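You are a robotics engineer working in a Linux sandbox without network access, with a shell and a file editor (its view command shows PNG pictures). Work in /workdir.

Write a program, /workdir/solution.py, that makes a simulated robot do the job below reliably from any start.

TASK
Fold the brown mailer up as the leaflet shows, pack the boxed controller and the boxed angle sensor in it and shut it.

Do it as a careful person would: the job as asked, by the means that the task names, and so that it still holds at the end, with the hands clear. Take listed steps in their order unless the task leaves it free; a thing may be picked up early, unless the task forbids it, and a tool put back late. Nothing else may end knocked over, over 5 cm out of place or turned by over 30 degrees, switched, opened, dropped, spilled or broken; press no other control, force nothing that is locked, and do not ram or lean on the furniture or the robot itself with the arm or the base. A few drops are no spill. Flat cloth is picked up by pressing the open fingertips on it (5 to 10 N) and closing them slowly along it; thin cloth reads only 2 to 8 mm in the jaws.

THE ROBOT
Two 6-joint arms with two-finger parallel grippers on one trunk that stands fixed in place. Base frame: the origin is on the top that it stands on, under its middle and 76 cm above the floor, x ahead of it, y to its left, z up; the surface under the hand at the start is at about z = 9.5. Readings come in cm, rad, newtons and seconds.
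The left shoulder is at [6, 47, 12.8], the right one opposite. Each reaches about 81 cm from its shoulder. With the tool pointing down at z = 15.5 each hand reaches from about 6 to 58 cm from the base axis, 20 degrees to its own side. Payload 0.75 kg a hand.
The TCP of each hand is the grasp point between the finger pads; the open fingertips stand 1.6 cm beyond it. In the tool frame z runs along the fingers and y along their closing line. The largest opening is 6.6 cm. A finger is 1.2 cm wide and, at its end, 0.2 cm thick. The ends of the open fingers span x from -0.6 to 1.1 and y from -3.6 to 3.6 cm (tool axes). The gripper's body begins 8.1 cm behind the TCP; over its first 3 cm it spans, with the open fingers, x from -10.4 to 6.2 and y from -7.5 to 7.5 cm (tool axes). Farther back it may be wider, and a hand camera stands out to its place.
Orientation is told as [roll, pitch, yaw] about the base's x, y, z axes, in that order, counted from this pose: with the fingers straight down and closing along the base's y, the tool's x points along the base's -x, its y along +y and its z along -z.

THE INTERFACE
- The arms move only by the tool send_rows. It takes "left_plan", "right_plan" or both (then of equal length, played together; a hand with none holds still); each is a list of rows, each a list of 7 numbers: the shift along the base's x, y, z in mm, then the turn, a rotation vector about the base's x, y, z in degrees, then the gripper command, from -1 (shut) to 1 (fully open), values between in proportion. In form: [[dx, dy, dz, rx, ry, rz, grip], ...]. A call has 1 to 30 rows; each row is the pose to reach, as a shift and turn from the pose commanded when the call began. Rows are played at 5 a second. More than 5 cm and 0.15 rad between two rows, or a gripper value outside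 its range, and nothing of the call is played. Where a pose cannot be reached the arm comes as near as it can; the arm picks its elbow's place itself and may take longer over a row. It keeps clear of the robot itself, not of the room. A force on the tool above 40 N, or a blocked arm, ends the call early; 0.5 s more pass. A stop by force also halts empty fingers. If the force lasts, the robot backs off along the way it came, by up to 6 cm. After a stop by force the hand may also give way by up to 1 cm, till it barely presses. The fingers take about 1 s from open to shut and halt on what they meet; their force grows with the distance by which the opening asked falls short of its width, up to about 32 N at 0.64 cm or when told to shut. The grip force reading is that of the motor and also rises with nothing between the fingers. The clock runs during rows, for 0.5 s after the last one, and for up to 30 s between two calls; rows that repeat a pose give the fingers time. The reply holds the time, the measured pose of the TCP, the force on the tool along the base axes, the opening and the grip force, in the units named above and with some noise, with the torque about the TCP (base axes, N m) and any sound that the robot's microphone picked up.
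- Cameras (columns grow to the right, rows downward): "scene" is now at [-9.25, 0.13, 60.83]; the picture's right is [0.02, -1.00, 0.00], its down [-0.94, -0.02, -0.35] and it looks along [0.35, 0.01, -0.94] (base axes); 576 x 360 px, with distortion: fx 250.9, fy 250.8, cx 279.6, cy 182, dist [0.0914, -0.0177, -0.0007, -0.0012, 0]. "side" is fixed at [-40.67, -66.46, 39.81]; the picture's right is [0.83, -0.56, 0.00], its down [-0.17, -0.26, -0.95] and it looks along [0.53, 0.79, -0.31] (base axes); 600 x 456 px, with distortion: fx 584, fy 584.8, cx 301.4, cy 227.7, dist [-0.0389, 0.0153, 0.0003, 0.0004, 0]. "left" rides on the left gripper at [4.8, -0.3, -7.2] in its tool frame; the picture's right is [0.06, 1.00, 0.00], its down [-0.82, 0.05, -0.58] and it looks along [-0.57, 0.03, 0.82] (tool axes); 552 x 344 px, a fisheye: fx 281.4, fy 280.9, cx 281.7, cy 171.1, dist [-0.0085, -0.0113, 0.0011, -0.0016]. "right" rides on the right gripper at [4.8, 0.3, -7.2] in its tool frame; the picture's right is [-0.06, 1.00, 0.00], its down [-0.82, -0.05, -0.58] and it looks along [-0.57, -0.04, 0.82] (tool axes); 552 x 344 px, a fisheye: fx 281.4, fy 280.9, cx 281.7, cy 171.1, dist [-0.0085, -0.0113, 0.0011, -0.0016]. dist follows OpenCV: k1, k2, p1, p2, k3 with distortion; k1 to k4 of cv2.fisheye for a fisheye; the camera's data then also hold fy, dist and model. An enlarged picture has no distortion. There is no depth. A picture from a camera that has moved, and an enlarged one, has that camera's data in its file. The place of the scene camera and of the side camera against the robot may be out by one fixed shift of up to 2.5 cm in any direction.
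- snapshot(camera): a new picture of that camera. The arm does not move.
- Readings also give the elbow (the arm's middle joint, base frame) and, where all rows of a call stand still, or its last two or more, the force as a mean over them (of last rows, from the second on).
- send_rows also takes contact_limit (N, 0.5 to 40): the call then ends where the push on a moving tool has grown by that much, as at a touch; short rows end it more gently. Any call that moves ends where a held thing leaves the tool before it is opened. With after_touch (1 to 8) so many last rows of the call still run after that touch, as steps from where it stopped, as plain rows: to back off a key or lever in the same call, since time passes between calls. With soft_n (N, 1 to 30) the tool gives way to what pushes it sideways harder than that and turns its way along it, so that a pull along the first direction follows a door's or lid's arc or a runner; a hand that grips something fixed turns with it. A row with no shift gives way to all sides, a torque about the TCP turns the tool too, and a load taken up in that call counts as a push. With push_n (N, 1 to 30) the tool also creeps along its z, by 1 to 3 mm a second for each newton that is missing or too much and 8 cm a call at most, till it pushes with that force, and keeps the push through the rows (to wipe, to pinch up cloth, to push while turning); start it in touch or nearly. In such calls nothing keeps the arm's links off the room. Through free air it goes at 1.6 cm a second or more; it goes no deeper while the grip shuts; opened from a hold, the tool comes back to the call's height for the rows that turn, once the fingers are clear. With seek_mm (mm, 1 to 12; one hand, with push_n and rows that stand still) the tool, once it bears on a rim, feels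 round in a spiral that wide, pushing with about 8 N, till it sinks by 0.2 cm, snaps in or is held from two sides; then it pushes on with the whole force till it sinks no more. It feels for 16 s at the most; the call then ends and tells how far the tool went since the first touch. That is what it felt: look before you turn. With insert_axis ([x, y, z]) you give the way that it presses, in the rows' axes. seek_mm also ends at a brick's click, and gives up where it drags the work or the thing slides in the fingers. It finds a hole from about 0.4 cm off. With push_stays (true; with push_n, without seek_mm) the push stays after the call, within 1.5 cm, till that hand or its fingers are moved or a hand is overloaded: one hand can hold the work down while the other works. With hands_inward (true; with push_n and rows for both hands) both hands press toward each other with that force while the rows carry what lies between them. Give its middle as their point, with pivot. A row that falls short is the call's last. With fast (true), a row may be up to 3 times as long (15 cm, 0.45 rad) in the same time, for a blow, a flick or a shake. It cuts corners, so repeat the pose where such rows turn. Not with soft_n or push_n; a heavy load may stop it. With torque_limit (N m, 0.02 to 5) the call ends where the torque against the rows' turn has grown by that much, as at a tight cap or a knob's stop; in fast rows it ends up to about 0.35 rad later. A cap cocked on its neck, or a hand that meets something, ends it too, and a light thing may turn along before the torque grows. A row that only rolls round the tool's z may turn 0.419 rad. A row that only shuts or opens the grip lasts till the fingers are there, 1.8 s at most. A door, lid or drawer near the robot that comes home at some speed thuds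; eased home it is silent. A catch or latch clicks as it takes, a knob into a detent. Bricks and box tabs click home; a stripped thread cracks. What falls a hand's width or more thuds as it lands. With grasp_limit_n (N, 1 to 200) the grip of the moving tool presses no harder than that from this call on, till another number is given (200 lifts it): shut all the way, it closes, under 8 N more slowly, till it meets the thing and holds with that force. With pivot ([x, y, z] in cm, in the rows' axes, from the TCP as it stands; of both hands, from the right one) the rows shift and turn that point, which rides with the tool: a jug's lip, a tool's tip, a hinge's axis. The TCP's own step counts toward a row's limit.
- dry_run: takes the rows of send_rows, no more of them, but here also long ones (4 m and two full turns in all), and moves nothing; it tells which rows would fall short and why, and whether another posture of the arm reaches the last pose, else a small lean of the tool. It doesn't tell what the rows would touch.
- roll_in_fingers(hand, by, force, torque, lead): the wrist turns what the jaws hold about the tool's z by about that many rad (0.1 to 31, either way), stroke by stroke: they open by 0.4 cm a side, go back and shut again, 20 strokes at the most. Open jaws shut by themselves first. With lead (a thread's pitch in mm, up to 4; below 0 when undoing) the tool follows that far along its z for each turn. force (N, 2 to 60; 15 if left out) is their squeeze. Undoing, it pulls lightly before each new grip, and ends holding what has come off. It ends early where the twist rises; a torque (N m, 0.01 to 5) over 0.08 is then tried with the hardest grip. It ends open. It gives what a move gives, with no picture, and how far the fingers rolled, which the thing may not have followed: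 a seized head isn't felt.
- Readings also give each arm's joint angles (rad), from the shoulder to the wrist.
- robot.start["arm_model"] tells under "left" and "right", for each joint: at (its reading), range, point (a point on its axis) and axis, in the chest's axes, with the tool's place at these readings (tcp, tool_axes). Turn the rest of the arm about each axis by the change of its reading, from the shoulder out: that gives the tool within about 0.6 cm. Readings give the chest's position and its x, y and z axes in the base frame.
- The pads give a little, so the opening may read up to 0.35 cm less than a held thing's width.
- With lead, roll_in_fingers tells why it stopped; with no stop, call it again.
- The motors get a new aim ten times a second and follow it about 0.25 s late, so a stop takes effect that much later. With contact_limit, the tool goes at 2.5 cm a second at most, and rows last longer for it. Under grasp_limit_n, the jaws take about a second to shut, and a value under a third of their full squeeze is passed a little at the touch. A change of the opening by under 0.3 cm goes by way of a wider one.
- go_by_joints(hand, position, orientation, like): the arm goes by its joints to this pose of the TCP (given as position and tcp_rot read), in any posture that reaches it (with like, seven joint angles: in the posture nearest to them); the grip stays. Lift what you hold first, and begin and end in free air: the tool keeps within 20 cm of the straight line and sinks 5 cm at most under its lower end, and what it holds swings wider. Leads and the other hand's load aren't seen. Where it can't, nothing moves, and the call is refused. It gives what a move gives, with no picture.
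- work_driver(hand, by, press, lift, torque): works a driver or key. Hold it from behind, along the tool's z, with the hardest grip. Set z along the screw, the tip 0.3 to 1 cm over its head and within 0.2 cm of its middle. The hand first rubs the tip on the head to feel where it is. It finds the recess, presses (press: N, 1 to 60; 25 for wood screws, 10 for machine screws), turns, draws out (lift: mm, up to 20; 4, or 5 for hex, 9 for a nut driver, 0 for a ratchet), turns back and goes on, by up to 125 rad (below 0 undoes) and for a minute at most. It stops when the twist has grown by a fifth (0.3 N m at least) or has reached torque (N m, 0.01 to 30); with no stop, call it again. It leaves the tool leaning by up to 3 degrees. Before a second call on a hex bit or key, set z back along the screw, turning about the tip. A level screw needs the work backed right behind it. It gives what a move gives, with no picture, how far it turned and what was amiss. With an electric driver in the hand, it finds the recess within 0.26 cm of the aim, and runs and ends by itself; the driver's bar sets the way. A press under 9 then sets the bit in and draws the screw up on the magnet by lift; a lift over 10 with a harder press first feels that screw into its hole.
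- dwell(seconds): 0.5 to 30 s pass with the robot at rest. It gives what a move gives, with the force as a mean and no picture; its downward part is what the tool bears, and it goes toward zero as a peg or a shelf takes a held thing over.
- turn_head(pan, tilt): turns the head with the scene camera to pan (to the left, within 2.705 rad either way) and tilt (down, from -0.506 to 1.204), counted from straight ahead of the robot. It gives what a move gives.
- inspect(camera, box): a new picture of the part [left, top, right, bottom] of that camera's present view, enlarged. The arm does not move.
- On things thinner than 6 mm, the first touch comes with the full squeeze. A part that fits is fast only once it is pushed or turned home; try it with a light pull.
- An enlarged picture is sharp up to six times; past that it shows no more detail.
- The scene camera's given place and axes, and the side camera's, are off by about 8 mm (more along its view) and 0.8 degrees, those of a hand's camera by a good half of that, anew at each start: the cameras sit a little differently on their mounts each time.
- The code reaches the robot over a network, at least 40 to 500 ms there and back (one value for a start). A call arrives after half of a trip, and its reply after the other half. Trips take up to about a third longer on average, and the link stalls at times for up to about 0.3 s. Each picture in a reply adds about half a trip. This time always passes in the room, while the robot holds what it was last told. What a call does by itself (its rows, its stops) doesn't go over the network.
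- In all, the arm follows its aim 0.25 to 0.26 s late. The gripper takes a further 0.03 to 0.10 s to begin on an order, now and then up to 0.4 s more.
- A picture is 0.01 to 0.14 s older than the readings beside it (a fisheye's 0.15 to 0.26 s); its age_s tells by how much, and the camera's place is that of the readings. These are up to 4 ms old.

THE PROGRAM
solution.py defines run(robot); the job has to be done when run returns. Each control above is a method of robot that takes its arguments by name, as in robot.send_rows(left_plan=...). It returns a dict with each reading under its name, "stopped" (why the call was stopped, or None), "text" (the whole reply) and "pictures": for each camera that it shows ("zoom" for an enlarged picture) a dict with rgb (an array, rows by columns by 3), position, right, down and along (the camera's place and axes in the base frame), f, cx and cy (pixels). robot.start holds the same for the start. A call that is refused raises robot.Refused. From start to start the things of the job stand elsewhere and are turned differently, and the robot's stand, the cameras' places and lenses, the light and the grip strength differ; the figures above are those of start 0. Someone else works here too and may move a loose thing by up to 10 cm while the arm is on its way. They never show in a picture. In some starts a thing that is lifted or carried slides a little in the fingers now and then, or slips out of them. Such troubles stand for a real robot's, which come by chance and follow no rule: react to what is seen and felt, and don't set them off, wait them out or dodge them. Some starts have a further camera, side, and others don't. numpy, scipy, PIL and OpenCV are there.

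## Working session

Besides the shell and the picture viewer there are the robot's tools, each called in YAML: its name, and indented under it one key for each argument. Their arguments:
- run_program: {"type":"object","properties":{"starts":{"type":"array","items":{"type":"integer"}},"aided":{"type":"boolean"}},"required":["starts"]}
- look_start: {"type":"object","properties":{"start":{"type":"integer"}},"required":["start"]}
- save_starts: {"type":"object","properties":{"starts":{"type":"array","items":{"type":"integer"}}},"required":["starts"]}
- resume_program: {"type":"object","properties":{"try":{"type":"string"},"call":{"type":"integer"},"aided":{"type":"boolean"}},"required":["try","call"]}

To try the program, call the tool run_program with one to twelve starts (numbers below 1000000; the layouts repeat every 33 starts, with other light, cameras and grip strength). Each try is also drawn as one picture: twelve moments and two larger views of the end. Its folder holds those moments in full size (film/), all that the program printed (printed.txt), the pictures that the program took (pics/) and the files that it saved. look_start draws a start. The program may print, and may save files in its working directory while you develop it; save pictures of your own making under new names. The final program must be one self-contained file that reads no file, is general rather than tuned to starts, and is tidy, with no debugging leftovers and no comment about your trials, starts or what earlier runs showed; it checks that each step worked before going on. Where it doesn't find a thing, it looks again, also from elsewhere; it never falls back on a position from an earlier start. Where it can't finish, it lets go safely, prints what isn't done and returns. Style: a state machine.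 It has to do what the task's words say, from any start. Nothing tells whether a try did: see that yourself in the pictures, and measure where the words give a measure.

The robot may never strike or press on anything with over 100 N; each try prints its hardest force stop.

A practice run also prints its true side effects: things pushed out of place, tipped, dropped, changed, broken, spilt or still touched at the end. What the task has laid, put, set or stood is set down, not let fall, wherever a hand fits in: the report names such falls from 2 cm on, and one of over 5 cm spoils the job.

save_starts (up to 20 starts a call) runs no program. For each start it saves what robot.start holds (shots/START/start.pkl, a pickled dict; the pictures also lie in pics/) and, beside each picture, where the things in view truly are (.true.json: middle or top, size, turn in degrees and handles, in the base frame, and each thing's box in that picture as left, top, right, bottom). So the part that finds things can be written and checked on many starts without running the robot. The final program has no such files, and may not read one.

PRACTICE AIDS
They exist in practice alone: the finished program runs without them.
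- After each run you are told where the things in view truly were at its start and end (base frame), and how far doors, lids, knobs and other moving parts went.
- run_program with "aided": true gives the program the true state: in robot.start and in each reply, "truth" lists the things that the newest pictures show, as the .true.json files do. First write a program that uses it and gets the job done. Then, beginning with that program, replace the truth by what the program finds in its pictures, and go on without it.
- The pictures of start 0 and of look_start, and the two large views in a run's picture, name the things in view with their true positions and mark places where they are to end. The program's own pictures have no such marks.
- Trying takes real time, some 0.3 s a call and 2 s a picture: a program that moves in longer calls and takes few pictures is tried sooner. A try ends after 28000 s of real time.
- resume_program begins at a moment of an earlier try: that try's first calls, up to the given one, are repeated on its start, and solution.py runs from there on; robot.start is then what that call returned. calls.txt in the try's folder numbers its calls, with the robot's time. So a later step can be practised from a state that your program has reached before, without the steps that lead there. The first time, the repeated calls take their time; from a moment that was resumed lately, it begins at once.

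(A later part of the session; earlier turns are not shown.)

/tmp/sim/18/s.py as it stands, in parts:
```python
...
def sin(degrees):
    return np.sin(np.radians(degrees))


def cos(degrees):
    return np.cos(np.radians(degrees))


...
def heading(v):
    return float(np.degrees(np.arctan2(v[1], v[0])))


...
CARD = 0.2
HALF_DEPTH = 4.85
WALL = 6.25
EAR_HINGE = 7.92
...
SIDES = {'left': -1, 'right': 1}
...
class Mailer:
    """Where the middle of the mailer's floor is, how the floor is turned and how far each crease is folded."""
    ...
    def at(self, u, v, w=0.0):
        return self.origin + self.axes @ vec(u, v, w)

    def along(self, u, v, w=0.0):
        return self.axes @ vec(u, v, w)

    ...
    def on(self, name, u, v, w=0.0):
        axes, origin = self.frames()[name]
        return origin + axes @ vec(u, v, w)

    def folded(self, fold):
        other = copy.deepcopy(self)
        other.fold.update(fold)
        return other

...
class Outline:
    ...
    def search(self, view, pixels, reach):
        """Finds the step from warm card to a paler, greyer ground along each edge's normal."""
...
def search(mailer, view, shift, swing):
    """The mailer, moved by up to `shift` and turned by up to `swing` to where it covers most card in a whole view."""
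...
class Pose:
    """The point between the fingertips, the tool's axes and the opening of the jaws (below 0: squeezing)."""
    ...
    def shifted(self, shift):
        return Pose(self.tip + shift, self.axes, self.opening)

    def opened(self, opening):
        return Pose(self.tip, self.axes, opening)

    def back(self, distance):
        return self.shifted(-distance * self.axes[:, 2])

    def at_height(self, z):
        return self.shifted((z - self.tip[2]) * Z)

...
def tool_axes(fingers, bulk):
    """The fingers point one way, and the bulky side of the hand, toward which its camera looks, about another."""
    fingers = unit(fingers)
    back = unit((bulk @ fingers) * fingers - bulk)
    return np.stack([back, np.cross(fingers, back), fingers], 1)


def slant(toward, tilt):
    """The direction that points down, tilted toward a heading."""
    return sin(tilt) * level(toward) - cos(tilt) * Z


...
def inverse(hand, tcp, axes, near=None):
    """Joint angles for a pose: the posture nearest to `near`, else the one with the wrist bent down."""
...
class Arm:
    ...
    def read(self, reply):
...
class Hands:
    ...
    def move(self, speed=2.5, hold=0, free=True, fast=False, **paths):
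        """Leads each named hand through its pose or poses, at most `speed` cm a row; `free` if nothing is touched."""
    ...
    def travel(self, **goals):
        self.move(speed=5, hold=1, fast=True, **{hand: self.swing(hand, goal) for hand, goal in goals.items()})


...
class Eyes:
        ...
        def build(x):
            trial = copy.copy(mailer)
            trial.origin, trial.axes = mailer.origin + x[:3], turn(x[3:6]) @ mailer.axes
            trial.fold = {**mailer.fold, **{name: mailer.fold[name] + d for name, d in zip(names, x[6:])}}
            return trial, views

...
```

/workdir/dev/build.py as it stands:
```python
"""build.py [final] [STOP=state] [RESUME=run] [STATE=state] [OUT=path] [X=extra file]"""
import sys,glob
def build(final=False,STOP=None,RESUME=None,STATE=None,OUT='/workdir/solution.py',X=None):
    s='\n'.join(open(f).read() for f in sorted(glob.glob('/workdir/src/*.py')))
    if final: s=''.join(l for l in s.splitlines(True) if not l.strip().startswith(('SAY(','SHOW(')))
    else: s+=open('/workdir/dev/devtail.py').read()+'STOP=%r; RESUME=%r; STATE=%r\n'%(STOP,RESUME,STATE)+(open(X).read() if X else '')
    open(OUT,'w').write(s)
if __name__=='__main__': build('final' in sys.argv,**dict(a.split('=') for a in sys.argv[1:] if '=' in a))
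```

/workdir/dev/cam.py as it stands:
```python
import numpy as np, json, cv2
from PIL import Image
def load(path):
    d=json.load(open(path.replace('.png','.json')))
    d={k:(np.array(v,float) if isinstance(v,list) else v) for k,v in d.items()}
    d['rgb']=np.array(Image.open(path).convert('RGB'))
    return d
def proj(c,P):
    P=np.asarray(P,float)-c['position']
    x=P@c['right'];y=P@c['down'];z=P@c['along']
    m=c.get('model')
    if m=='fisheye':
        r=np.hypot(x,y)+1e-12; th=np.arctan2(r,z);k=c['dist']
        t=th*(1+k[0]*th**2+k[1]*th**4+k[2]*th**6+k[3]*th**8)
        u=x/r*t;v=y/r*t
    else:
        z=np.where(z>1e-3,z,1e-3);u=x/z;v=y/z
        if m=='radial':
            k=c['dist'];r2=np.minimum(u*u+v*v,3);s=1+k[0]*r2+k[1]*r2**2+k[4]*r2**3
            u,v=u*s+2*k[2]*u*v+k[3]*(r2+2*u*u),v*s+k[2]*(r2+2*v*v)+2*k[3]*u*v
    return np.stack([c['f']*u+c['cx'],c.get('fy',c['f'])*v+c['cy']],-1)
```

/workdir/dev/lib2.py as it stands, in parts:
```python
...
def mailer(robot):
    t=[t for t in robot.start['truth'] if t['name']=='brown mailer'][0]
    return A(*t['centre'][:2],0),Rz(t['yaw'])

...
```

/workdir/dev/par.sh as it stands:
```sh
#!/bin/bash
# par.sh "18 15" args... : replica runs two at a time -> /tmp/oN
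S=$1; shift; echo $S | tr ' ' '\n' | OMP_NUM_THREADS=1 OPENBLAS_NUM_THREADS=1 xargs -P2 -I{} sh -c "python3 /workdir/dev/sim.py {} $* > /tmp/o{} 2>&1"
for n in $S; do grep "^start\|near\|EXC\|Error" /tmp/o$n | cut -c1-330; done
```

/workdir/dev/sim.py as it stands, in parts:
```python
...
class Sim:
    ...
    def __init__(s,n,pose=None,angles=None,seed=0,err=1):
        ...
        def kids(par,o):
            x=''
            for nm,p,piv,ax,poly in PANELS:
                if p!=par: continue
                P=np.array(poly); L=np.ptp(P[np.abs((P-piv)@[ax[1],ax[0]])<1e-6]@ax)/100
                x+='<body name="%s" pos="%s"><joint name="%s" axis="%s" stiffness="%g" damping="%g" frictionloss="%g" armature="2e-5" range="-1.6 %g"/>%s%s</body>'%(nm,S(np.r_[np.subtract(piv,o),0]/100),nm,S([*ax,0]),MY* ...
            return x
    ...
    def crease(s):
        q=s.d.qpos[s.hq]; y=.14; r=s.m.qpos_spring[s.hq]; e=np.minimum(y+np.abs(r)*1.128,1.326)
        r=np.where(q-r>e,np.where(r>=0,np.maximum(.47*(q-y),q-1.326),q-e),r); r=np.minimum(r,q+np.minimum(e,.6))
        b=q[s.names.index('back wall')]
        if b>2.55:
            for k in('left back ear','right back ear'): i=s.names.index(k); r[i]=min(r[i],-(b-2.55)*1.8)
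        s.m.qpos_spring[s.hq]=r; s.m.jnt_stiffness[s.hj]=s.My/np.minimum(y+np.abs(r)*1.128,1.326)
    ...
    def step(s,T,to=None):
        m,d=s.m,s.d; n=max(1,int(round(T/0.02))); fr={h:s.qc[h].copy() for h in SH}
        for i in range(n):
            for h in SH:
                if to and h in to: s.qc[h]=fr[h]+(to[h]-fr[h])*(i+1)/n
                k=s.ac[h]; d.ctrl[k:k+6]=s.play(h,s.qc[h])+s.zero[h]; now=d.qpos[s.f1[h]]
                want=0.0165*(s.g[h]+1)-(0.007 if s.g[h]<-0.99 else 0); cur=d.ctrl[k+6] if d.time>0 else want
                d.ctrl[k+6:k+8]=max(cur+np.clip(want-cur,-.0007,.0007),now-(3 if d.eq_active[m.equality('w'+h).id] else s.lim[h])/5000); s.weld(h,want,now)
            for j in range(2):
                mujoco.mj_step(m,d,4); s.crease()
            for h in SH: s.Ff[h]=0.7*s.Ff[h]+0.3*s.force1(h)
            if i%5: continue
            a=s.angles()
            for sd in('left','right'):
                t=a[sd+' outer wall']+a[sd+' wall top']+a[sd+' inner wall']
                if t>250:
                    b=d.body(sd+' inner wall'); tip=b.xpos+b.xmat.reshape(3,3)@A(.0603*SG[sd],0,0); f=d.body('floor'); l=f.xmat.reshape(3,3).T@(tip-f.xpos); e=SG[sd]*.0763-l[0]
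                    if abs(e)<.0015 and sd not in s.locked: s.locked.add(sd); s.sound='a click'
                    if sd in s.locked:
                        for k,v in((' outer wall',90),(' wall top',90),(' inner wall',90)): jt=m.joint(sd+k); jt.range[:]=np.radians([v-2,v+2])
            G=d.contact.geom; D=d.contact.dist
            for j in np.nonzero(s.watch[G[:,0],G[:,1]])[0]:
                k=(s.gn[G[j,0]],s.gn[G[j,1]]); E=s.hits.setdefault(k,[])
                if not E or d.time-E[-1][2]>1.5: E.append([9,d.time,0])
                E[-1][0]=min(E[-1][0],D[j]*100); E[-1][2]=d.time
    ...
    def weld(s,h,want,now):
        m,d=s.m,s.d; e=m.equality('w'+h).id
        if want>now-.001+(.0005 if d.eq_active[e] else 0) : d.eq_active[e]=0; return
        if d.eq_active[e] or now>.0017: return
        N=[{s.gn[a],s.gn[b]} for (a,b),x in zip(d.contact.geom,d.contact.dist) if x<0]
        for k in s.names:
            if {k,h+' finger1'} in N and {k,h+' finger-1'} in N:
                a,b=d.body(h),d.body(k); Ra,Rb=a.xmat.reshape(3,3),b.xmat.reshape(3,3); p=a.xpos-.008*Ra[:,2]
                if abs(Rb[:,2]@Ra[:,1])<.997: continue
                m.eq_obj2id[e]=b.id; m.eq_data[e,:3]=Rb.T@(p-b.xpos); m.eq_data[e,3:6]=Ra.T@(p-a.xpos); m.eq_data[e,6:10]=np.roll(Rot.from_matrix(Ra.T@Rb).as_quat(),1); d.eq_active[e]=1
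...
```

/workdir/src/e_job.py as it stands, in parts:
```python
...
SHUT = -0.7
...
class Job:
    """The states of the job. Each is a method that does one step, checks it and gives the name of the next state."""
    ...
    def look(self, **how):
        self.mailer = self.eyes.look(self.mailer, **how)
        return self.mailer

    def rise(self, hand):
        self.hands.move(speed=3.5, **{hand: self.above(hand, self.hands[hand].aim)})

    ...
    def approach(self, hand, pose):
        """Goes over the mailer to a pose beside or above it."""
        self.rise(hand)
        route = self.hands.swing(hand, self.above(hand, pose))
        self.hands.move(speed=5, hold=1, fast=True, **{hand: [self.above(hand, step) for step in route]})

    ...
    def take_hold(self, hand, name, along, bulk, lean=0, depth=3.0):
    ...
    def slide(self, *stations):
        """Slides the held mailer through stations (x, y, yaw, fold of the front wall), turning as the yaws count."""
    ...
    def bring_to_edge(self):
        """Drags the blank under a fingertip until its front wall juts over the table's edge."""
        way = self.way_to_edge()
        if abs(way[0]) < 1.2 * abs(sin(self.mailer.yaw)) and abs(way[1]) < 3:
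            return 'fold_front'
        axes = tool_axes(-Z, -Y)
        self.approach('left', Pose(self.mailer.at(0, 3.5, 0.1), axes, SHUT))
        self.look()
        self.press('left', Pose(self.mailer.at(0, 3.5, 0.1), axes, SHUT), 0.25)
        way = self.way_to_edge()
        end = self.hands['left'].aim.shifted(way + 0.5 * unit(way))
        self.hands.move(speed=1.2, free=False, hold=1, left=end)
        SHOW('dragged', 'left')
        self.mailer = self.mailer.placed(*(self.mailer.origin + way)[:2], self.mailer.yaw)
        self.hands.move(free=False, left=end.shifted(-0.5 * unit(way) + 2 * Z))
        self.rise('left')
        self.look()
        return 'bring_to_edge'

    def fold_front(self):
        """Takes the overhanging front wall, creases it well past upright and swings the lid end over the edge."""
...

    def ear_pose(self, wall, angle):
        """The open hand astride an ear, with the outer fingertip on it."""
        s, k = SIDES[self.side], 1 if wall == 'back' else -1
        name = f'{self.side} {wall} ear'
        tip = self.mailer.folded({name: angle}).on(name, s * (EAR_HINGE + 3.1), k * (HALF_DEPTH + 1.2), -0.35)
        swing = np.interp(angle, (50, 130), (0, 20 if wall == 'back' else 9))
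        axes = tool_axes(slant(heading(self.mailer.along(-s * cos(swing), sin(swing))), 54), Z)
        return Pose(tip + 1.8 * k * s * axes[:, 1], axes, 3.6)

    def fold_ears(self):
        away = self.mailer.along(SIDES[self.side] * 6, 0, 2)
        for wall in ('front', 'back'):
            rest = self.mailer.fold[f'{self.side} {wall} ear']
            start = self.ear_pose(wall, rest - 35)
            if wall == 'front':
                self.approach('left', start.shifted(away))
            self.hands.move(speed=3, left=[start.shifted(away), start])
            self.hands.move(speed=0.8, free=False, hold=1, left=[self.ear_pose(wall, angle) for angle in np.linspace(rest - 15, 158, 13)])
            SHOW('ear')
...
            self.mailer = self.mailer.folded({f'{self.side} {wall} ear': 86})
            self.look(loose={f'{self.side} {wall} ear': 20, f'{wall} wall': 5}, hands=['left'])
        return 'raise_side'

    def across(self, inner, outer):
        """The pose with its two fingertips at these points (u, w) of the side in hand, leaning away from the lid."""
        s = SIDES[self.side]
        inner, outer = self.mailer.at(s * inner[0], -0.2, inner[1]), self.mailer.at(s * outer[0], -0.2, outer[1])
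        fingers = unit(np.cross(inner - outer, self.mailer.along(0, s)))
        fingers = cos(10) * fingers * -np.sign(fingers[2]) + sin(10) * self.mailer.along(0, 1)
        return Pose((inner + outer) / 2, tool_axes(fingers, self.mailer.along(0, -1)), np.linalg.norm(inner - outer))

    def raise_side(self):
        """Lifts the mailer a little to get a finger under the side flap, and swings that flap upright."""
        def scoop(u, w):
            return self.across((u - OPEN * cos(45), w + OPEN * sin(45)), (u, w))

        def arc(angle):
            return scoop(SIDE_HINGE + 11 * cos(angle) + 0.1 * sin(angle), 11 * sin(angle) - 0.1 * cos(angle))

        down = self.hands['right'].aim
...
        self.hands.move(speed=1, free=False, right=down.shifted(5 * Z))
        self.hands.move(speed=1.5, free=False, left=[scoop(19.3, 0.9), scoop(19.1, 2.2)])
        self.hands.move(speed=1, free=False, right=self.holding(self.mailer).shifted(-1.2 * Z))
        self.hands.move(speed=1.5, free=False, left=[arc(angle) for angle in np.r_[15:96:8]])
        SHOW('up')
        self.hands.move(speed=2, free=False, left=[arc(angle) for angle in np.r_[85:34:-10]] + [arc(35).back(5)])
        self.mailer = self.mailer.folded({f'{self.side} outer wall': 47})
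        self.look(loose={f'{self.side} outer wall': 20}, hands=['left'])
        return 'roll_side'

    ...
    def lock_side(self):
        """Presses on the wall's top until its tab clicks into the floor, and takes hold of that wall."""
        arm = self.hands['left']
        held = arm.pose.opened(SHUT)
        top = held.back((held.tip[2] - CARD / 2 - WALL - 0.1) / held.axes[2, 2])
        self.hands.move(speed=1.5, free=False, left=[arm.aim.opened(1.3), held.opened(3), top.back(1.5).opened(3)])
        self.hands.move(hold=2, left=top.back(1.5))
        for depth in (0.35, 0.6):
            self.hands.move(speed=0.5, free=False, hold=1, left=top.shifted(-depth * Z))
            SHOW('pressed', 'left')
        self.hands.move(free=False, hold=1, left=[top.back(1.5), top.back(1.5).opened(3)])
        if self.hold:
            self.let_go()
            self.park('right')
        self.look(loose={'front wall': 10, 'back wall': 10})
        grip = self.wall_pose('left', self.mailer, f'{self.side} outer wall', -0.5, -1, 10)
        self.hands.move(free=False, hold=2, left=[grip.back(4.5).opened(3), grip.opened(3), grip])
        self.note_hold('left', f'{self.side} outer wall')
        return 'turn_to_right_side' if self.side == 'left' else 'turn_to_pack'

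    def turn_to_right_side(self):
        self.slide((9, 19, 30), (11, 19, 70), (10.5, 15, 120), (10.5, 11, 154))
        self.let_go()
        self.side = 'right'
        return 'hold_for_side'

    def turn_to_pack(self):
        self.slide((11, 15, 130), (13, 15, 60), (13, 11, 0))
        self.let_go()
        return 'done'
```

```bash
cd /workdir; python3 - <<'EOF'
s=open('/workdir/dev/sim.py').read()
s=s.replace("        if d.eq_active[e] or now>.0017: return\n","        if d.eq_active[e] or now>(.0042 if want<0 and s.locked else .0017): return\n")
s=s.replace("            if {k,h+' finger1'} in N and {k,h+' finger-1'} in N:","            if any({k,h+f} in N and ({k,h+g} in N or 'outer' in k and k.split()[0] in s.locked and {k.replace('outer','inner'),h+g} in N) for f,g in((' finger1',' finger-1'),(' finger-1',' finger1'))):")
s=s.replace("jt.range[:]=np.radians([v-2,v+2])","jt.range[:]=np.radians([v-.7,v+.7])\n                        for k in('front wall','back wall'): m.joint(k).range[0]=max(m.joint(k).range[0],np.radians(min(84.5,a[k]+1)))")
s=s.replace("0.1*MY*L,1.9","0.1*MY*L,1.9")
# top of the friction band: the replica's dry friction creeps, so set the spring there
s=s.replace("np.maximum(.47*(q-y),q-1.326)","np.maximum(.52*(q-y),q-1.22)").replace("np.minimum(y+np.abs(r)*1.128,1.326)","np.minimum(y+np.abs(r)*.923,1.22)")
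open('/workdir/dev/sim.py','w').write(s)
s=open('/workdir/src/e_job.py').read()
old=s[s.index("    def ear_pose(self"):s.index("    def across(self")]
new='''    def ear_pose(self, wall, angle):
        """The shut hand with its fingertips on an ear's outer face, low down."""
        s, k = SIDES[self.side], 1 if wall == 'back' else -1
        name = f'{self.side} {wall} ear'
        tip = self.mailer.folded({name: angle}).on(name, s * (EAR_HINGE + 3.1), k * (HALF_DEPTH + 1.2), -0.4)
        swing = np.interp(angle, (50, 130), (0, 20 if wall == 'back' else -3))
        return Pose(tip + max(0, 1.1 - tip[2]) * Z, tool_axes(slant(heading(self.mailer.along(-s * cos(swing), sin(swing))), 54), Z), SHUT)

    def fold_ears(self):
        away = self.mailer.along(SIDES[self.side] * 5, 0, 2)
        for wall in ('front', 'back'):
            name = f'{self.side} {wall} ear'
            rest = self.mailer.fold[name]
            start = self.ear_pose(wall, rest - 35)
            if wall == 'front':
                self.approach('left', start.shifted(away))
            self.hands.move(speed=3, left=[start.shifted(away), start])
            self.hands.move(speed=0.8, free=False, hold=1, left=[self.ear_pose(wall, angle) for angle in np.linspace(rest - 15, 156, 13)])
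            SHOW('ear', 'left')
            self.hands.move(speed=1.2, free=False, left=[self.ear_pose(wall, angle) for angle in np.r_[140:59:-20]]
                            + [self.ear_pose(wall, 60).shifted(away)])
            self.mailer = self.mailer.folded({name: 82})
            self.look(loose={name: 20, f'{wall} wall': 5}, hands=['left'])
        return 'raise_side'

'''
s=s.replace(old,new)
s=s.replace("        self.hands.move(speed=3.5, left=[scoop(23, 7), scoop(23, 0.9)])\n","        self.hands.move(speed=3.5, left=Pose(scoop(23, 10).tip, self.hands['left'].aim.axes, SHUT))\n        self.hands.travel(left=scoop(23, 10))\n        self.hands.move(speed=3.5, left=scoop(23, 0.9))\n")
s=s.replace("top = held.back((held.tip[2] - CARD / 2 - WALL - 0.1) / held.axes[2, 2])","top = held.at_height(CARD / 2 + WALL + 0.1)")
s=s.replace("held.opened(3), top.back(1.5).opened(3)])","held.opened(3), over.opened(3)])").replace("left=top.back(1.5))","left=over)").replace("[top.back(1.5), top.back(1.5).opened(3)]","[over, over.opened(3)]")
s=s.replace("        self.hands.move(speed=1.5, free=False, left=[arm.aim.opened(1.3)","        over = top.shifted(1.5 * Z)\n        self.hands.move(speed=1.5, free=False, left=[arm.aim.opened(1.3)")
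s=s.replace("self.slide((9, 19, 30), (11, 19, 70),","self.slide((9.5, 20.5, -10), (9, 21, 30), (11.5, 20, 70),")
open('/workdir/src/e_job.py','w').write(s)
EOF
dev/par.sh "18 6" ; grep -v "^  near\|^start" /tmp/o6 | sed -n '/turn_to_left/,$p' | cut -c1-220 | grep -v " r tip" | sed 's/LFE 90.*LIW [0-9/]*//'
```

```text
start 18 t 295 peak 28 {'name': 'brown mailer', 'centre': [11.0, 10.8, 0.1], 'yaw': 154.0, 'tilt': 0} FW 82 BW 86 RFE 89 RBE 89 ROW 90 RWT 90 RIW 7 LFE 88 LBE 89 LOW 88 LWT 86 LIW 84 {'left'}
  near left lid wing/left rail 0.0 @156-157
  near tuck flap/right rail 0.1 @163-163
  near right lid wing/left rail 0.0 @248-249; 0.5 @258-259
  near lid/right eye 0.5 @254-258
  near left lid wing/right eye 0.5 @254-258
295 #165 EXC Failed: the left hand cannot reach [ 5.4 13.7  4. ] | 1248:run > 1155:roll_side > 596:move > 548:lead
start 6 t 294 peak 29 {'name': 'brown mailer', 'centre': [11.0, 10.9, 0.1], 'yaw': 151.8, 'tilt': 0} FW 82 BW 88 RFE 89 RBE 89 ROW 90 RWT 90 RIW 7 LFE 88 LBE 89 LOW 88 LWT 86 LIW 84 {'left'}
  near left lid wing/left rail 0.2 @155-155
  near right lid wing/left rail 0.0 @247-248; 0.5 @257-258
294 #165 EXC Failed: the left hand cannot reach [ 5.7 14.2  4. ] | 1248:run > 1155:roll_side > 596:move > 548:lead
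115 #68 STATE turn_to_left_side
119 #71   look 285 0.99 at [10.5  22.08  0.1 ] yaw 87.3 err [0.1  0.28 0.  ] 0.3 tilt 0 FW 65/66 BW 88/88 LBE -21/-22 RBE -21/-22
123 #73   hold l tip [16.85 24.78  3.04] err [-0.02 -0.   -0.  ] rot [0.   0.04 0.  ] F [ 0.3 -0.  -0.2] w 0.25
133 #76 STATE hold_for_side
139 #81   look 348 0.99 at [ 8.89 16.02  0.1 ] yaw -14.3 err [0.19 0.22 0.  ] 0.3 tilt 0 FW 66/66 BW 88/88 LBE -21/-22 RBE -21/-22
145 #86   look 315 0.99 at [ 8.93 16.27  0.1 ] yaw -14.9 err [0.13 0.17 0.  ] 0.3 tilt 0 FW 82/81 BW 87/88 LBE -22/-22 RBE -22/-22
145 #86 STATE fold_ears
155 #90   ear l tip [ 2.84 14.55  1.4 ] err [-0.14  0.22 -0.12] rot [0.24 0.29 0.29] F [-1.5  1.9  1.5] w 0.01
158 #93   look 354 0.96 at [ 9.01 16.61  0.11] yaw -14.6 err [0.11 0.21 0.01] 0.3 tilt 0 FW 83/80 BW 88/88 LFE 82/84 LBE -22/-22 RBE -22/-22
165 #95   ear l tip [ 4.55 21.15  1.3 ] err [-0.21  0.05 -0.08] rot [ 0.    0.3  -0.07] F [-2.8 -0.3  1. ] w 0.0
168 #98   look 354 0.96 at [ 9.19 16.62  0.1 ] yaw -14.8 err [0.19 0.22 0.  ] 0.3 tilt 0 FW 83/80 BW 88/88 LFE 82/84 LBE 82/74 RBE -22/-22
168 #98 STATE raise_side
183 #105   up l tip [ 4.13 17.81 13.29] err [-0.17  0.11 -0.12] rot [0.22 0.39 0.05] F [-1.2  0.4 -0.5] w 6.6
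185 #108   look 485 0.91 at [ 9.4  17.03  0.12] yaw -15.3 err [0.1  0.13 0.02] 0.3 tilt 0 FW 82/82 BW 85/85 LFE 82/84 LBE 82/79 LOW 42/41 RBE -23/-22
185 #108 STATE roll_side
186 #110   look 309 0.98 at [ 9.38 17.09  0.1 ] yaw -15.4 err [0.08 0.19 0.  ] 0.2 tilt 0 FW 90/90 BW 85/85 LFE 82/85 LBE 82/79 LOW 42/41 RBE -23/-22
197 #113 TEXT ['a click']
197 #113   squeezed l tip [ 1.6  18.98  2.04] err [ 0.01 -0.04  0.01] rot [ 0.03 -0.08  0.1 ] F [-0.1  0.  -0. ] w 0.83
197 #113 STATE lock_side
202 #116   pressed l tip [ 1.57 18.82  6.51] err [-0.02 -0.17  0.41] rot [-0.46  0.15  0.13] F [ 0.1 -1.4 19.9] w 0.19
203 #117   pressed l tip [ 1.53 18.7   6.46] err [-0.07 -0.29  0.61] rot [-0.76  0.29  0.18] F [ 0.2 -1.8 28.8] w 0.19
210 #123   look 255 1.00 at [ 9.28 17.33  0.1 ] yaw -14.5 err [0.08 0.23 0.  ] 0.3 tilt 0 FW 90/82 BW 89/89  RBE -22/-22
212 #124   hold l tip [ 1.43 18.83  3.37] err [-0.07  0.01  0.01] rot [-0.02 -0.02 -0.13] F [ 0.6 -0.2 -0. ] w 0.77
212 #124 STATE turn_to_right_side
226 #128 STATE hold_for_side
233 #133   look 272 0.98 at [10.72 10.87  0.1 ] yaw 153.5 err [0.12 0.17 0.  ] 0.2 tilt 0 FW 82/82 BW 89/88  RBE -21/-22
238 #137   look 244 0.98 at [10.85 10.88  0.1 ] yaw 152.9 err [0.15 0.18 0.  ] 0.1 tilt 0 FW 81/82 BW 89/88  RBE -21/-22
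238 #137 STATE fold_ears
248 #141   ear l tip [ 7.54 16.26  1.5 ] err [-0.19 -0.05 -0.03] rot [-0.03  0.18 -0.31] F [-2.6  0.4  0.1] w -0.01
250 #144   look 264 0.88 at [10.85 10.95  0.1 ] yaw 152.9 err [0.15 0.15 0.  ] 0.1 tilt 0 FW 81/82 BW 88/88  RFE 82/78 RBE -21/-22
258 #146   ear l tip [ 4.93 10.67  1.19] err [ 0.23  0.22 -0.16] rot [0.3  0.18 0.75] F [-1.4  2.3  0.6] w 0.0
260 #149   look 294 0.89 at [11.04 10.96  0.1 ] yaw 152.9 err [0.04 0.26 0.  ] 0.2 tilt 0 FW 81/82 BW 89/89  RFE 82/78 RBE 82/83
260 #149 STATE raise_side
278 #156   up l tip [ 6.65 13.51 13.31] err [-0.03  0.1  -0.1 ] rot [0.15 0.36 0.26] F [-1.1  0.9  0. ] w 6.61
281 #159   look 365 0.85 at [11.05 11.14  0.11] yaw 152.2 err [ 0.15  0.24 -0.09] 0.2 tilt 1 FW 81/82 BW 89/88  RFE 82/78 RBE 82/83 ROW 44/42
281 #159 STATE roll_side
294 #165 EXC Failed: the left hand cannot reach [ 5.7 14.2  4. ] | 1248:run > 1155:roll_side > 596:move > 548:lead
135 s
```

```bash
cd /workdir; python3 - <<'EOF'
s=open('/workdir/src/e_job.py').read()
s=s.replace("        return Pose(tip + max(0, 1.1 - tip[2]) * Z, tool_axes(slant(heading(self.mailer.along(-s * cos(swing), sin(swing))), 54), Z), SHUT)","        fingers = slant(heading(self.mailer.along(-s * cos(swing), sin(swing))), 54)\n        return Pose(tip + max(0, 1.1 - tip[2]) * Z, tool_axes(fingers, self.mailer.along(0, 0.2, 1)), SHUT)")
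s=s.replace("(10.5, 11, 154))","(10.5, 10.8, 146))")
open('/workdir/src/e_job.py','w').write(s)
EOF
cat > /tmp/t.py <<'EOF'
import sys; sys.path.insert(0,'/workdir/dev')
from build import build
build(final=True,OUT='/tmp/s.py'); exec(open('/tmp/s.py').read())
np.set_printoptions(precision=2,suppress=True)
j=Job.__new__(Job); j.side='right'
for yaw in (140,146,152):
    j.mailer=Mailer((11,11),yaw); print(yaw,[round(inverse('left',p.tcp,p.axes)[5],2) for p in (j.across((4.3,5.8),(8.35,3.2)),j.across((5.2,1.4),(8.35,1.65)),j.across((7.7,1.9),(8.35,1.95)),j.across((3.6,15.6),(8.3,11)))])
EOF
python3 /tmp/t.py; dev/par.sh "18 6" resume=turn_to_right_side; grep -v "^  near\|^start" /tmp/o6 | sed -n '/raise_side/,$p' | cut -c1-220 | grep -v " r tip" | sed 's/LFE 90.*LIW [0-9/]*//'
```

```text
140 [np.float64(-2.9), np.float64(2.15), np.float64(2.18), np.float64(-2.94)]
146 [np.float64(-2.78), np.float64(2.28), np.float64(2.32), np.float64(-2.83)]
152 [np.float64(-2.69), np.float64(2.41), np.float64(2.46), np.float64(-2.74)]
start 18 t 294 peak 8 {'name': 'brown mailer', 'centre': [11.2, 10.5, 0.1], 'yaw': 145.6, 'tilt': 0} FW 82 BW 86 RFE 89 RBE 89 ROW 90 RWT 90 RIW 7 LFE 88 LBE 89 LOW 88 LWT 86 LIW 84 {'left'}
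  near right lid wing/left d405 -0.0 @256-258
294 #165 EXC Failed: the left hand cannot reach [ 6.1 14.2  4.2] | 1249:run > 1156:roll_side > 596:move > 548:lead
start 6 t 293 peak 8 {'name': 'brown mailer', 'centre': [11.1, 10.6, 0.1], 'yaw': 143.7, 'tilt': 0} FW 82 BW 86 RFE 89 RBE 89 ROW 90 RWT 90 RIW 7 LFE 88 LBE 89 LOW 88 LWT 86 LIW 84 {'left'}
  near right lid wing/left d405 -0.0 @255-257
293 #165 EXC Failed: the left hand cannot reach [ 6.2 14.6  4.2] | 1249:run > 1156:roll_side > 596:move > 548:lead
260 #149 STATE raise_side
278 #156   up l tip [ 7.14 13.83 13.27] err [ 0.02  0.11 -0.13] rot [0.22 0.31 0.32] F [-1.   1.3  0.1] w 6.61
280 #159   look 356 0.90 at [11.12 10.85  0.1 ] yaw 144.2 err [ 0.22  0.15 -0.1 ] 0.1 tilt 1 FW 81/82 BW 87/86  RFE 78/78 RBE 82/81 ROW 43/42
280 #159 STATE roll_side
293 #165 EXC Failed: the left hand cannot reach [ 6.2 14.6  4.2] | 1249:run > 1156:roll_side > 596:move > 548:lead
29 s
```

```bash
cd /workdir; python3 - <<'EOF'
s=open('/workdir/src/e_job.py').read()
old=s[s.index("    def across(self"):s.index("    def raise_side(self)")]
new='''    def across(self, inner, outer):
        """The pose with its two fingertips at these points (u, w) of the side in hand, leaning away from the lid."""
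        s = SIDES[self.side]
        tilt = np.degrees(np.arctan2(inner[1] - outer[1], outer[0] - inner[0]))
        v, lean = (-0.2, 10) if self.side == 'left' else (0.4, np.interp(tilt, (28, 45), (27, 8)))
        inner, outer = self.mailer.at(s * inner[0], v, inner[1]), self.mailer.at(s * outer[0], v, outer[1])
        fingers = self.mailer.along(-s * sin(tilt) * cos(lean), sin(lean), -cos(tilt) * cos(lean))
        return Pose((inner + outer) / 2, tool_axes(fingers, self.mailer.along(0, s)), np.linalg.norm(inner - outer))

'''
s=s.replace(old,new)
s=s.replace("self.mailer.along(0, 0.2, 1)), SHUT)","self.mailer.along(0, 0.2 * (wall == 'front'), 1)), SHUT)")
s=s.replace("(10.5, 10.8, 146))","(10.5, 11, 154))")
old=s[s.index("        self.look(loose={'front wall': 10, 'back wall': 10})\n        grip"):s.index("    def turn_to_right_side")]
new='''        self.rise('left')
        self.look(loose={'front wall': 10, 'back wall': 10})
        return 'turn_to_right_side' if self.side == 'left' else 'turn_to_pack'

'''
s=s.replace(old,new)
s=s.replace("self.hands.move(free=False, hold=1, left=[over, over.opened(3)])","self.hands.move(free=False, left=over)")
s=s.replace("    def turn_to_right_side(self):\n","    def turn_to_right_side(self):\n        self.take_hold('left', 'left outer wall', -1, -1, 6)\n")
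s=s.replace("    def turn_to_pack(self):\n","    def turn_to_pack(self):\n        self.take_hold('left', 'right outer wall', -1, -1, 6)\n")
open('/workdir/src/e_job.py','w').write(s)
EOF
dev/par.sh "18 6" resume=lock_side; grep -v "^  near\|^start" /tmp/o6 | sed -n '/raise_side/,$p' | cut -c1-220 | grep -v " r tip" | sed 's/LFE 90.*LIW [0-9/]*//'
```

```text
start 18 t 329 peak 28 {'name': 'brown mailer', 'centre': [13.0, 10.8, 0.1], 'yaw': 0.0, 'tilt': 0} FW 82 BW 87 RFE 88 RBE 89 ROW 88 RWT 85 RIW 84 LFE 88 LBE 89 LOW 88 LWT 86 LIW 84 {'right', 'left'}
  near lid/right eye 0.5 @258-262
  near left lid wing/right eye 0.5 @258-262
  near right lid wing/left rail 0.5 @262-263
start 6 t 328 peak 29 {'name': 'brown mailer', 'centre': [13.0, 10.6, 0.1], 'yaw': 0.2, 'tilt': 0} FW 82 BW 87 RFE 88 RBE 89 ROW 88 RWT 85 RIW 84 LFE 88 LBE 89 LOW 88 LWT 86 LIW 84 {'left', 'right'}
  near right lid wing/left rail 0.5 @261-262
  near right lid wing/left d405 0.6 @261-261
  near tuck flap/left d405 0.4 @296-300
  near lid/left d405 0.4 @296-299
264 #154 STATE raise_side
279 #161   up l tip [ 6.3  12.95 13.3 ] err [-0.04  0.1  -0.11] rot [0.17 0.39 0.29] F [-1.2  0.8  0.1] w 6.6
282 #164   look 343 0.86 at [11.07 11.08  0.11] yaw 152.6 err [ 0.27  0.08 -0.09] 0.3 tilt 1 FW 81/82 BW 89/88  RFE 82/77 RBE 82/83 ROW 44/42
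282 #164 STATE roll_side
299 #171 TEXT ['a click']
299 #171   squeezed l tip [ 3.9  14.38  2.04] err [ 0.14 -0.04  0.01] rot [-0.11 -0.17  0.03] F [ 0.6 -0.3 -0.1] w 0.84
299 #171 STATE lock_side
304 #174   pressed l tip [ 3.79 13.9   6.64] err [-0.1  -0.47  0.54] rot [-1.01  0.88  1.  ] F [-0.3 -0.9 13.3] w -0.01
305 #175   pressed l tip [ 3.95 14.32  5.89] err [ 0.05 -0.06  0.04] rot [-0.1   0.06  0.19] F [ 0.4 -0.3  1.2] w 0.0
307 #178   look 221 0.99 at [10.26 11.16  0.1 ] yaw 152.0 err [0.06 0.26 0.  ] 0.3 tilt 0 FW 82/82 BW 88/88  RFE 90/88 RBE 90/89 ROW 90/88 RW
307 #178 STATE turn_to_pack
312 #181   look 223 0.99 at [10.25 11.16  0.1 ] yaw 152.1 err [0.05 0.26 0.  ] 0.4 tilt 0 FW 81/82 BW 88/88  RFE 90/88 RBE 90/89 ROW 90/88 RW
316 #183   hold l tip [ 3.74 15.75  3.35] err [ 0.01 -0.01 -0.  ] rot [-0.01 -0.02 -0.01] F [-0.  -0.   0.2] w 0.83
328 #187 END done cpu 37
39 s
```

```bash
cd /workdir; python3 dev/build.py; cat > dev/lg.py <<'EOF'
"""lg.py RUN [from-state] [nolook] : compact log"""
import sys,re,glob,os
for d in sorted(glob.glob('/workdir/runs/%s*'%sys.argv[1])):
    L=open(d+'/log.txt').read().splitlines(); print('==',os.path.basename(d))
    if len(sys.argv)>2 and sys.argv[2]!='-':
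        k=[i for i,l in enumerate(L) if 'STATE '+sys.argv[2].split(':')[0] in l]; L=L[k[min(len(k)-1,int((sys.argv[2]+':0').split(':')[1]))]:] if k else L[-4:]
    for l in L:
        if 'brief' in sys.argv and not re.search('STATE|TEXT|EXC|END|FAIL',l): continue
        if 'nor' in sys.argv and ' r tip' in l: continue
        l=re.sub(r' (LFE|LBE|RFE|RBE|LOW|LWT|LIW|ROW|RWT|RIW) (8[6-9]|9[0-4])(/(8[5-9]|9[0-5]))?(?= |$)','',l); l=re.sub(r' rot \[.*?\]','',l); l=re.sub(r'\s+',' ',l).replace('[ ','[').replace(' ]',']').replace(' tilt 0','')
        print(l[:200])
EOF
```

```text
(no output)
```

run_program:
  starts: [6,18,11]
  aided: true

```text
start 6: the program ran to its end; ended at 301 s after 144 calls; force stops 0; side effects: none; picture: runs/046_start6/film.png
truly, at the start (base frame, cm): brown mailer middle [10.2, 20.3, 0.1], turned -81.0 degrees; boxed controller middle [19.2, -19.4, 1.4], turned -35.0 degrees; brown mailer inside top [10.6, 20.3, 0.3], turned -81.0 degrees; boxed angle sensor middle [14.2, -26.6, 1.4], turned -35.0 degrees; red crocodile clip middle [40.9, -7.8, 20.3], turned -85.0 degrees; red battery lead middle [34.3, -5.0, 12.0]; lead battery middle [44.3, -8.1, 14.9], turned -85.0 degrees; mailer leaflet middle [48.7, 32.6, 13.3], turned -86.0 degrees; red motor switch middle [28.8, -21.0, 11.8], turned to 12.0 degrees (shut -12.0, open 12.0); black battery lead middle [40.1, -22.7, 13.5]; black switch box middle [28.8, -21.0, 10.5], turned -90.0 degrees; grey usb plug middle [47.6, -19.5, 11.7], turned 75.0 degrees; grey usb cable middle [49.0, -1.1, 4.1]; loose-ended white wire middle [40.4, -27.4, 12.0]; blue controller board middle [46.9, -24.5, 14.4], turned 57.0 degrees; thin red wire middle [42.2, -27.9,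 11.8]
truly, at the end (base frame, cm): brown mailer middle [10.3, 19.2, 0.1], turned -10.0 degrees; boxed controller middle [19.2, -19.4, 1.4], turned -35.0 degrees; brown mailer inside top [10.4, 19.6, 0.3], turned -10.0 degrees; boxed angle sensor middle [14.2, -26.6, 1.4], turned -35.0 degrees; brown mailer tuck flap middle [11.7, 27.5, 18.3], turned to 0.7 degrees (shut 90.0, open 0.0); brown mailer left lid wing middle [2.1, 27.7, 10.9], turned to 0.2 degrees (shut 90.0, open 0.0); brown mailer lid middle [11.5, 26.1, 10.9], turned to -0.3 degrees (shut 90.0, open 0.0); brown mailer left inner wall middle [0.7, 20.8, 6.7], turned to 66.8 degrees (shut 90.0, open 0.0); brown mailer left wall top middle [-1.9, 21.3, 5.1], turned to 38.3 degrees (shut 90.0, open 0.0); red motor switch middle [28.8, -21.0, 11.8], turned to 12.0 degrees (shut -12.0, open 12.0); brown mailer left front ear middle [1.4, 16.4, 3.7], turned to 79.9 degrees (shut 90.0, open 0.0); brown mailer left back ear middle [2.6, 24.0, 3.4], turned to 76.6 degrees (shut 90.0, open 0.0); black switch box middle [28.8, -21.0, 10.5], turned -90.0 degrees; brown mailer left outer wall middle [0.1, 20.9, 2.5], turned to 48.0 degrees (shut 90.0, open 0.0); brown mailer right lid wing middle [20.9, 24.5, 10.9], turned to 0.3 degrees (shut 90.0, open 0.0); red battery lead middle [34.3, -5.0, 12.0]
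truly, parts that move: red motor switch turns from -12 (shut) to 12 (open) degrees: 12 at the start, 12 to 12 on the way, 12 at the end; brown mailer left lid wing turns from 90 (shut) to 0 (open) degrees: 0 at the start, 0 to 0.3 on the way, 0.2 at the end; brown mailer tuck flap turns from 90 (shut) to 0 (open) degrees: -0 at the start, -0 to 3.9 on the way, 0.7 at the end; brown mailer right inner wall turns from 90 (shut) to 0 (open) degrees: -0 at the start, -0 to 0.1 on the way, 0 at the end; brown mailer left back ear turns from 90 (shut) to 0 (open) degrees: 0 at the start, -68.7 to 146.1 on the way, 76.6 at the end; brown mailer back wall turns from 90 (shut) to 0 (open) degrees: -0 at the start, -0 to 160.4 on the way, 79 at the end; brown mailer lid turns from 90 (shut) to 0 (open) degrees: -0 at the start, -2.1 to 9.4 on the way, -0.3 at the end; brown mailer left outer wall turns from 90 (shut) to 0 (open) degrees: -0 at the start, -0.1 to 90.4 on the way, 48 at the end
EXC <run_path>.Failed: the mailer is not to be made out in the pictures | 1250:run > 1178:lock_side > 779:look > 755:look

start 18: the program ran to its end; ended at 306 s after 146 calls; force stops 0; side effects: none; picture: runs/046_start18/film.png
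truly, at the start (base frame, cm): brown mailer middle [10.4, 21.0, 0.1], turned -68.0 degrees; boxed controller middle [8.6, -22.5, 1.4], turned -96.0 degrees; brown mailer inside top [10.8, 21.2, 0.3], turned -68.0 degrees; boxed angle sensor middle [-0.1, -21.6, 1.4], turned -96.0 degrees; red battery lead middle [34.3, -5.0, 12.0]; red crocodile clip middle [40.9, -7.8, 20.3], turned -85.0 degrees; lead battery middle [44.3, -8.1, 14.9], turned -85.0 degrees; brown mailer right inner wall middle [17.2, 4.3, 0.1], turned to -0.0 degrees (shut 90.0, open 0.0); red motor switch middle [28.8, -21.0, 11.8], turned to 12.0 degrees (shut -12.0, open 12.0); brown mailer right wall top middle [15.9, 7.3, 0.1], turned to -0.0 degrees (shut 90.0, open 0.0); black switch box middle [28.8, -21.0, 10.5], turned -90.0 degrees; brown mailer right back ear middle [21.4, 14.7, 0.1], turned to 0.0 degrees (shut 90.0, open 0.0); brown mailer right lid wing middle [28.7, 18.1, 0.1], turned to 0.0 degrees (shut 90.0, open 0.0); grey usb cable middle [49.0, -1.1, 4.1]; brown mailer right outer wall middle [14.6, 10.5, 0.1], turned to -0.0 degrees (shut 90.0, open 0.0); black battery lead middle [40.1, -22.7, 13.5]
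truly, at the end (base frame, cm): brown mailer middle [9.9, 19.3, 0.1], turned -14.0 degrees; boxed controller middle [8.6, -22.5, 1.4], turned -96.0 degrees; brown mailer inside top [10.0, 19.7, 0.3], turned -14.0 degrees; boxed angle sensor middle [-0.1, -21.6, 1.4], turned -96.0 degrees; brown mailer tuck flap middle [11.8, 27.2, 18.3], turned to 0.7 degrees (shut 90.0, open 0.0); brown mailer left lid wing middle [2.2, 28.2, 10.9], turned to 0.4 degrees (shut 90.0, open 0.0); brown mailer left inner wall middle [0.3, 21.6, 6.8], turned to 65.2 degrees (shut 90.0, open 0.0); brown mailer lid middle [11.5, 26.0, 10.9], turned to 0.2 degrees (shut 90.0, open 0.0); brown mailer left wall top middle [-2.2, 22.2, 5.1], turned to 37.8 degrees (shut 90.0, open 0.0); red motor switch middle [28.8, -21.0, 11.8], turned to 12.0 degrees (shut -12.0, open 12.0); brown mailer left front ear middle [0.7, 17.2, 3.7], turned to 77.1 degrees (shut 90.0, open 0.0); black switch box middle [28.8, -21.0, 10.5], turned -90.0 degrees; brown mailer left back ear middle [2.7, 24.5, 3.4], turned to 82.0 degrees (shut 90.0, open 0.0); brown mailer left outer wall middle [-0.2, 21.8, 2.5], turned to 47.7 degrees (shut 90.0, open 0.0); red battery lead middle [34.3, -5.0, 12.0]; brown mailer front wall middle [8.4, 13.4, 2.9], turned to 66.0 degrees (shut 90.0, open 0.0)
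truly, parts that move: brown mailer right inner wall turns from 90 (shut) to 0 (open) degrees: -0 at the start, -0 to -0 on the way, 0 at the end; red motor switch turns from -12 (shut) to 12 (open) degrees: 12 at the start, 12 to 12 on the way, 12 at the end; brown mailer right wall top turns from 90 (shut) to 0 (open) degrees: -0 at the start, -0 to -0 on the way, -0 at the end; brown mailer right back ear turns from 90 (shut) to 0 (open) degrees: 0 at the start, -48.4 to 0.1 on the way, -18.1 at the end; brown mailer right lid wing turns from 90 (shut) to 0 (open) degrees: 0 at the start, 0 to 0.1 on the way, 0.1 at the end; brown mailer right outer wall turns from 90 (shut) to 0 (open) degrees: -0 at the start, -0 to 0.5 on the way, 0.3 at the end; brown mailer right front ear turns from 90 (shut) to 0 (open) degrees: -0 at the start, -0 to 0.1 on the way, 0.1 at the end; brown mailer back wall turns from 90 (shut) to 0 (open) degrees: -0 at the start, -0 to 157.1 on the way, 79.6 at the end
EXC <run_path>.Failed: the mailer is not to be made out in the pictures | 1250:run > 1182:turn_to_right_side > 882:take_hold > 779:look > 755:look

start 11: the program ran to its end; ended at 268 s after 116 calls; force stops 0; side effects: mailer front is still touched; picture: runs/046_start11/film.png
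truly, at the start (base frame, cm): brown mailer middle [8.5, 23.3, 0.1], turned -108.0 degrees; boxed controller middle [13.6, -16.5, 1.4], turned -96.0 degrees; brown mailer inside top [8.9, 23.2, 0.3], turned -108.0 degrees; boxed angle sensor middle [5.0, -15.5, 1.4], turned -96.0 degrees; black sensor wire middle [46.6, -41.9, 15.7]; white sensor cable middle [36.1, -39.7, 11.2]; yellow motor wire middle [43.8, -37.4, 12.4]; white motor wire middle [43.4, -36.7, 12.9]; long rod middle [46.8, -42.4, 32.3], turned to 97.0 degrees (shut 0.0, open 97.0); motor rig middle [45.3, -26.4, 20.3], turned -90.0 degrees; black test lead middle [31.9, -34.3, 11.1]; wire-frame motor driver middle [42.6, -31.3, 11.4], turned -90.0 degrees; black crocodile clip middle [36.7, -29.5, 12.6], turned -90.0 degrees; black crocodile clip middle [39.6, -27.1, 13.3], turned -90.0 degrees; mailer leaflet middle [51.4, 42.0, 13.3], turned -93.0 degrees; yellow pointer middle [38.7, -24.0, 14.1], turned to 97.0 degrees (shut 0.0, open 140.0)
truly, at the end (base frame, cm): brown mailer middle [9.7, 18.0, 0.1], turned -14.0 degrees; boxed controller middle [13.6, -16.5, 1.4], turned -96.0 degrees; brown mailer inside top [9.8, 18.4, 0.3], turned -14.0 degrees; boxed angle sensor middle [5.0, -15.5, 1.4], turned -96.0 degrees; brown mailer right front ear middle [18.0, 10.0, 3.0], turned to -0.5 degrees (shut 90.0, open 0.0); brown mailer front wall middle [8.3, 12.5, 3.1], turned to 74.6 degrees (shut 90.0, open 0.0); brown mailer left inner wall middle [-5.4, 21.8, 6.7], turned to 1.4 degrees (shut 90.0, open 0.0); brown mailer right outer wall middle [20.7, 15.2, 0.1], turned to 0.3 degrees (shut 90.0, open 0.0); brown mailer left wall top middle [-3.0, 21.2, 4.4], turned to 1.3 degrees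 (shut 90.0, open 0.0); brown mailer right wall top middle [24.0, 14.4, 0.2], turned to 0.0 degrees (shut 90.0, open 0.0); brown mailer right back ear middle [20.8, 21.6, 2.9], turned to -19.4 degrees (shut 90.0, open 0.0); brown mailer left lid wing middle [2.2, 27.3, 10.9], turned to 0.4 degrees (shut 90.0, open 0.0); brown mailer back wall middle [11.0, 23.4, 3.2], turned to 77.8 degrees (shut 90.0, open 0.0); brown mailer right inner wall middle [27.2, 13.6, 0.2], turned to 0.0 degrees (shut 90.0, open 0.0); brown mailer left outer wall middle [-0.6, 20.6, 2.2], turned to 41.1 degrees (shut 90.0, open 0.0); brown mailer right lid wing middle [20.7, 22.6, 10.9], turned to 0.6 degrees (shut 90.0, open 0.0)
truly, parts that move: long rod turns from 0 (shut) to 97 (open) degrees: 97 at the start, 97 to 97 on the way, 97 at the end; yellow pointer turns from 0 (shut) to 140 (open) degrees: 97 at the start, 97 to 97 on the way, 97 at the end; red motor switch turns from -12 (shut) to 12 (open) degrees: 12 at the start, 12 to 12 on the way, 12 at the end; brown mailer left back ear turns from 90 (shut) to 0 (open) degrees: 0 at the start, -51.3 to 161.3 on the way, 89 at the end; brown mailer left outer wall turns from 90 (shut) to 0 (open) degrees: -0 at the start, -0 to 88.6 on the way, 41.1 at the end; brown mailer left lid wing turns from 90 (shut) to 0 (open) degrees: 0 at the start, 0 to 0.5 on the way, 0.4 at the end; brown mailer left wall top turns from 90 (shut) to 0 (open) degrees: -0 at the start, -0.5 to 7.1 on the way, 1.3 at the end; brown mailer back wall turns from 90 (shut) to 0 (open) degrees: -0 at the start, -0.1 to 157.6 on the way, 77.8 at the end
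EXC <run_path>.Failed: the right hand cannot reach [13.6 11.9  3. ] | 1250:run > 1143:roll_side > 596:move > 548:lead
```

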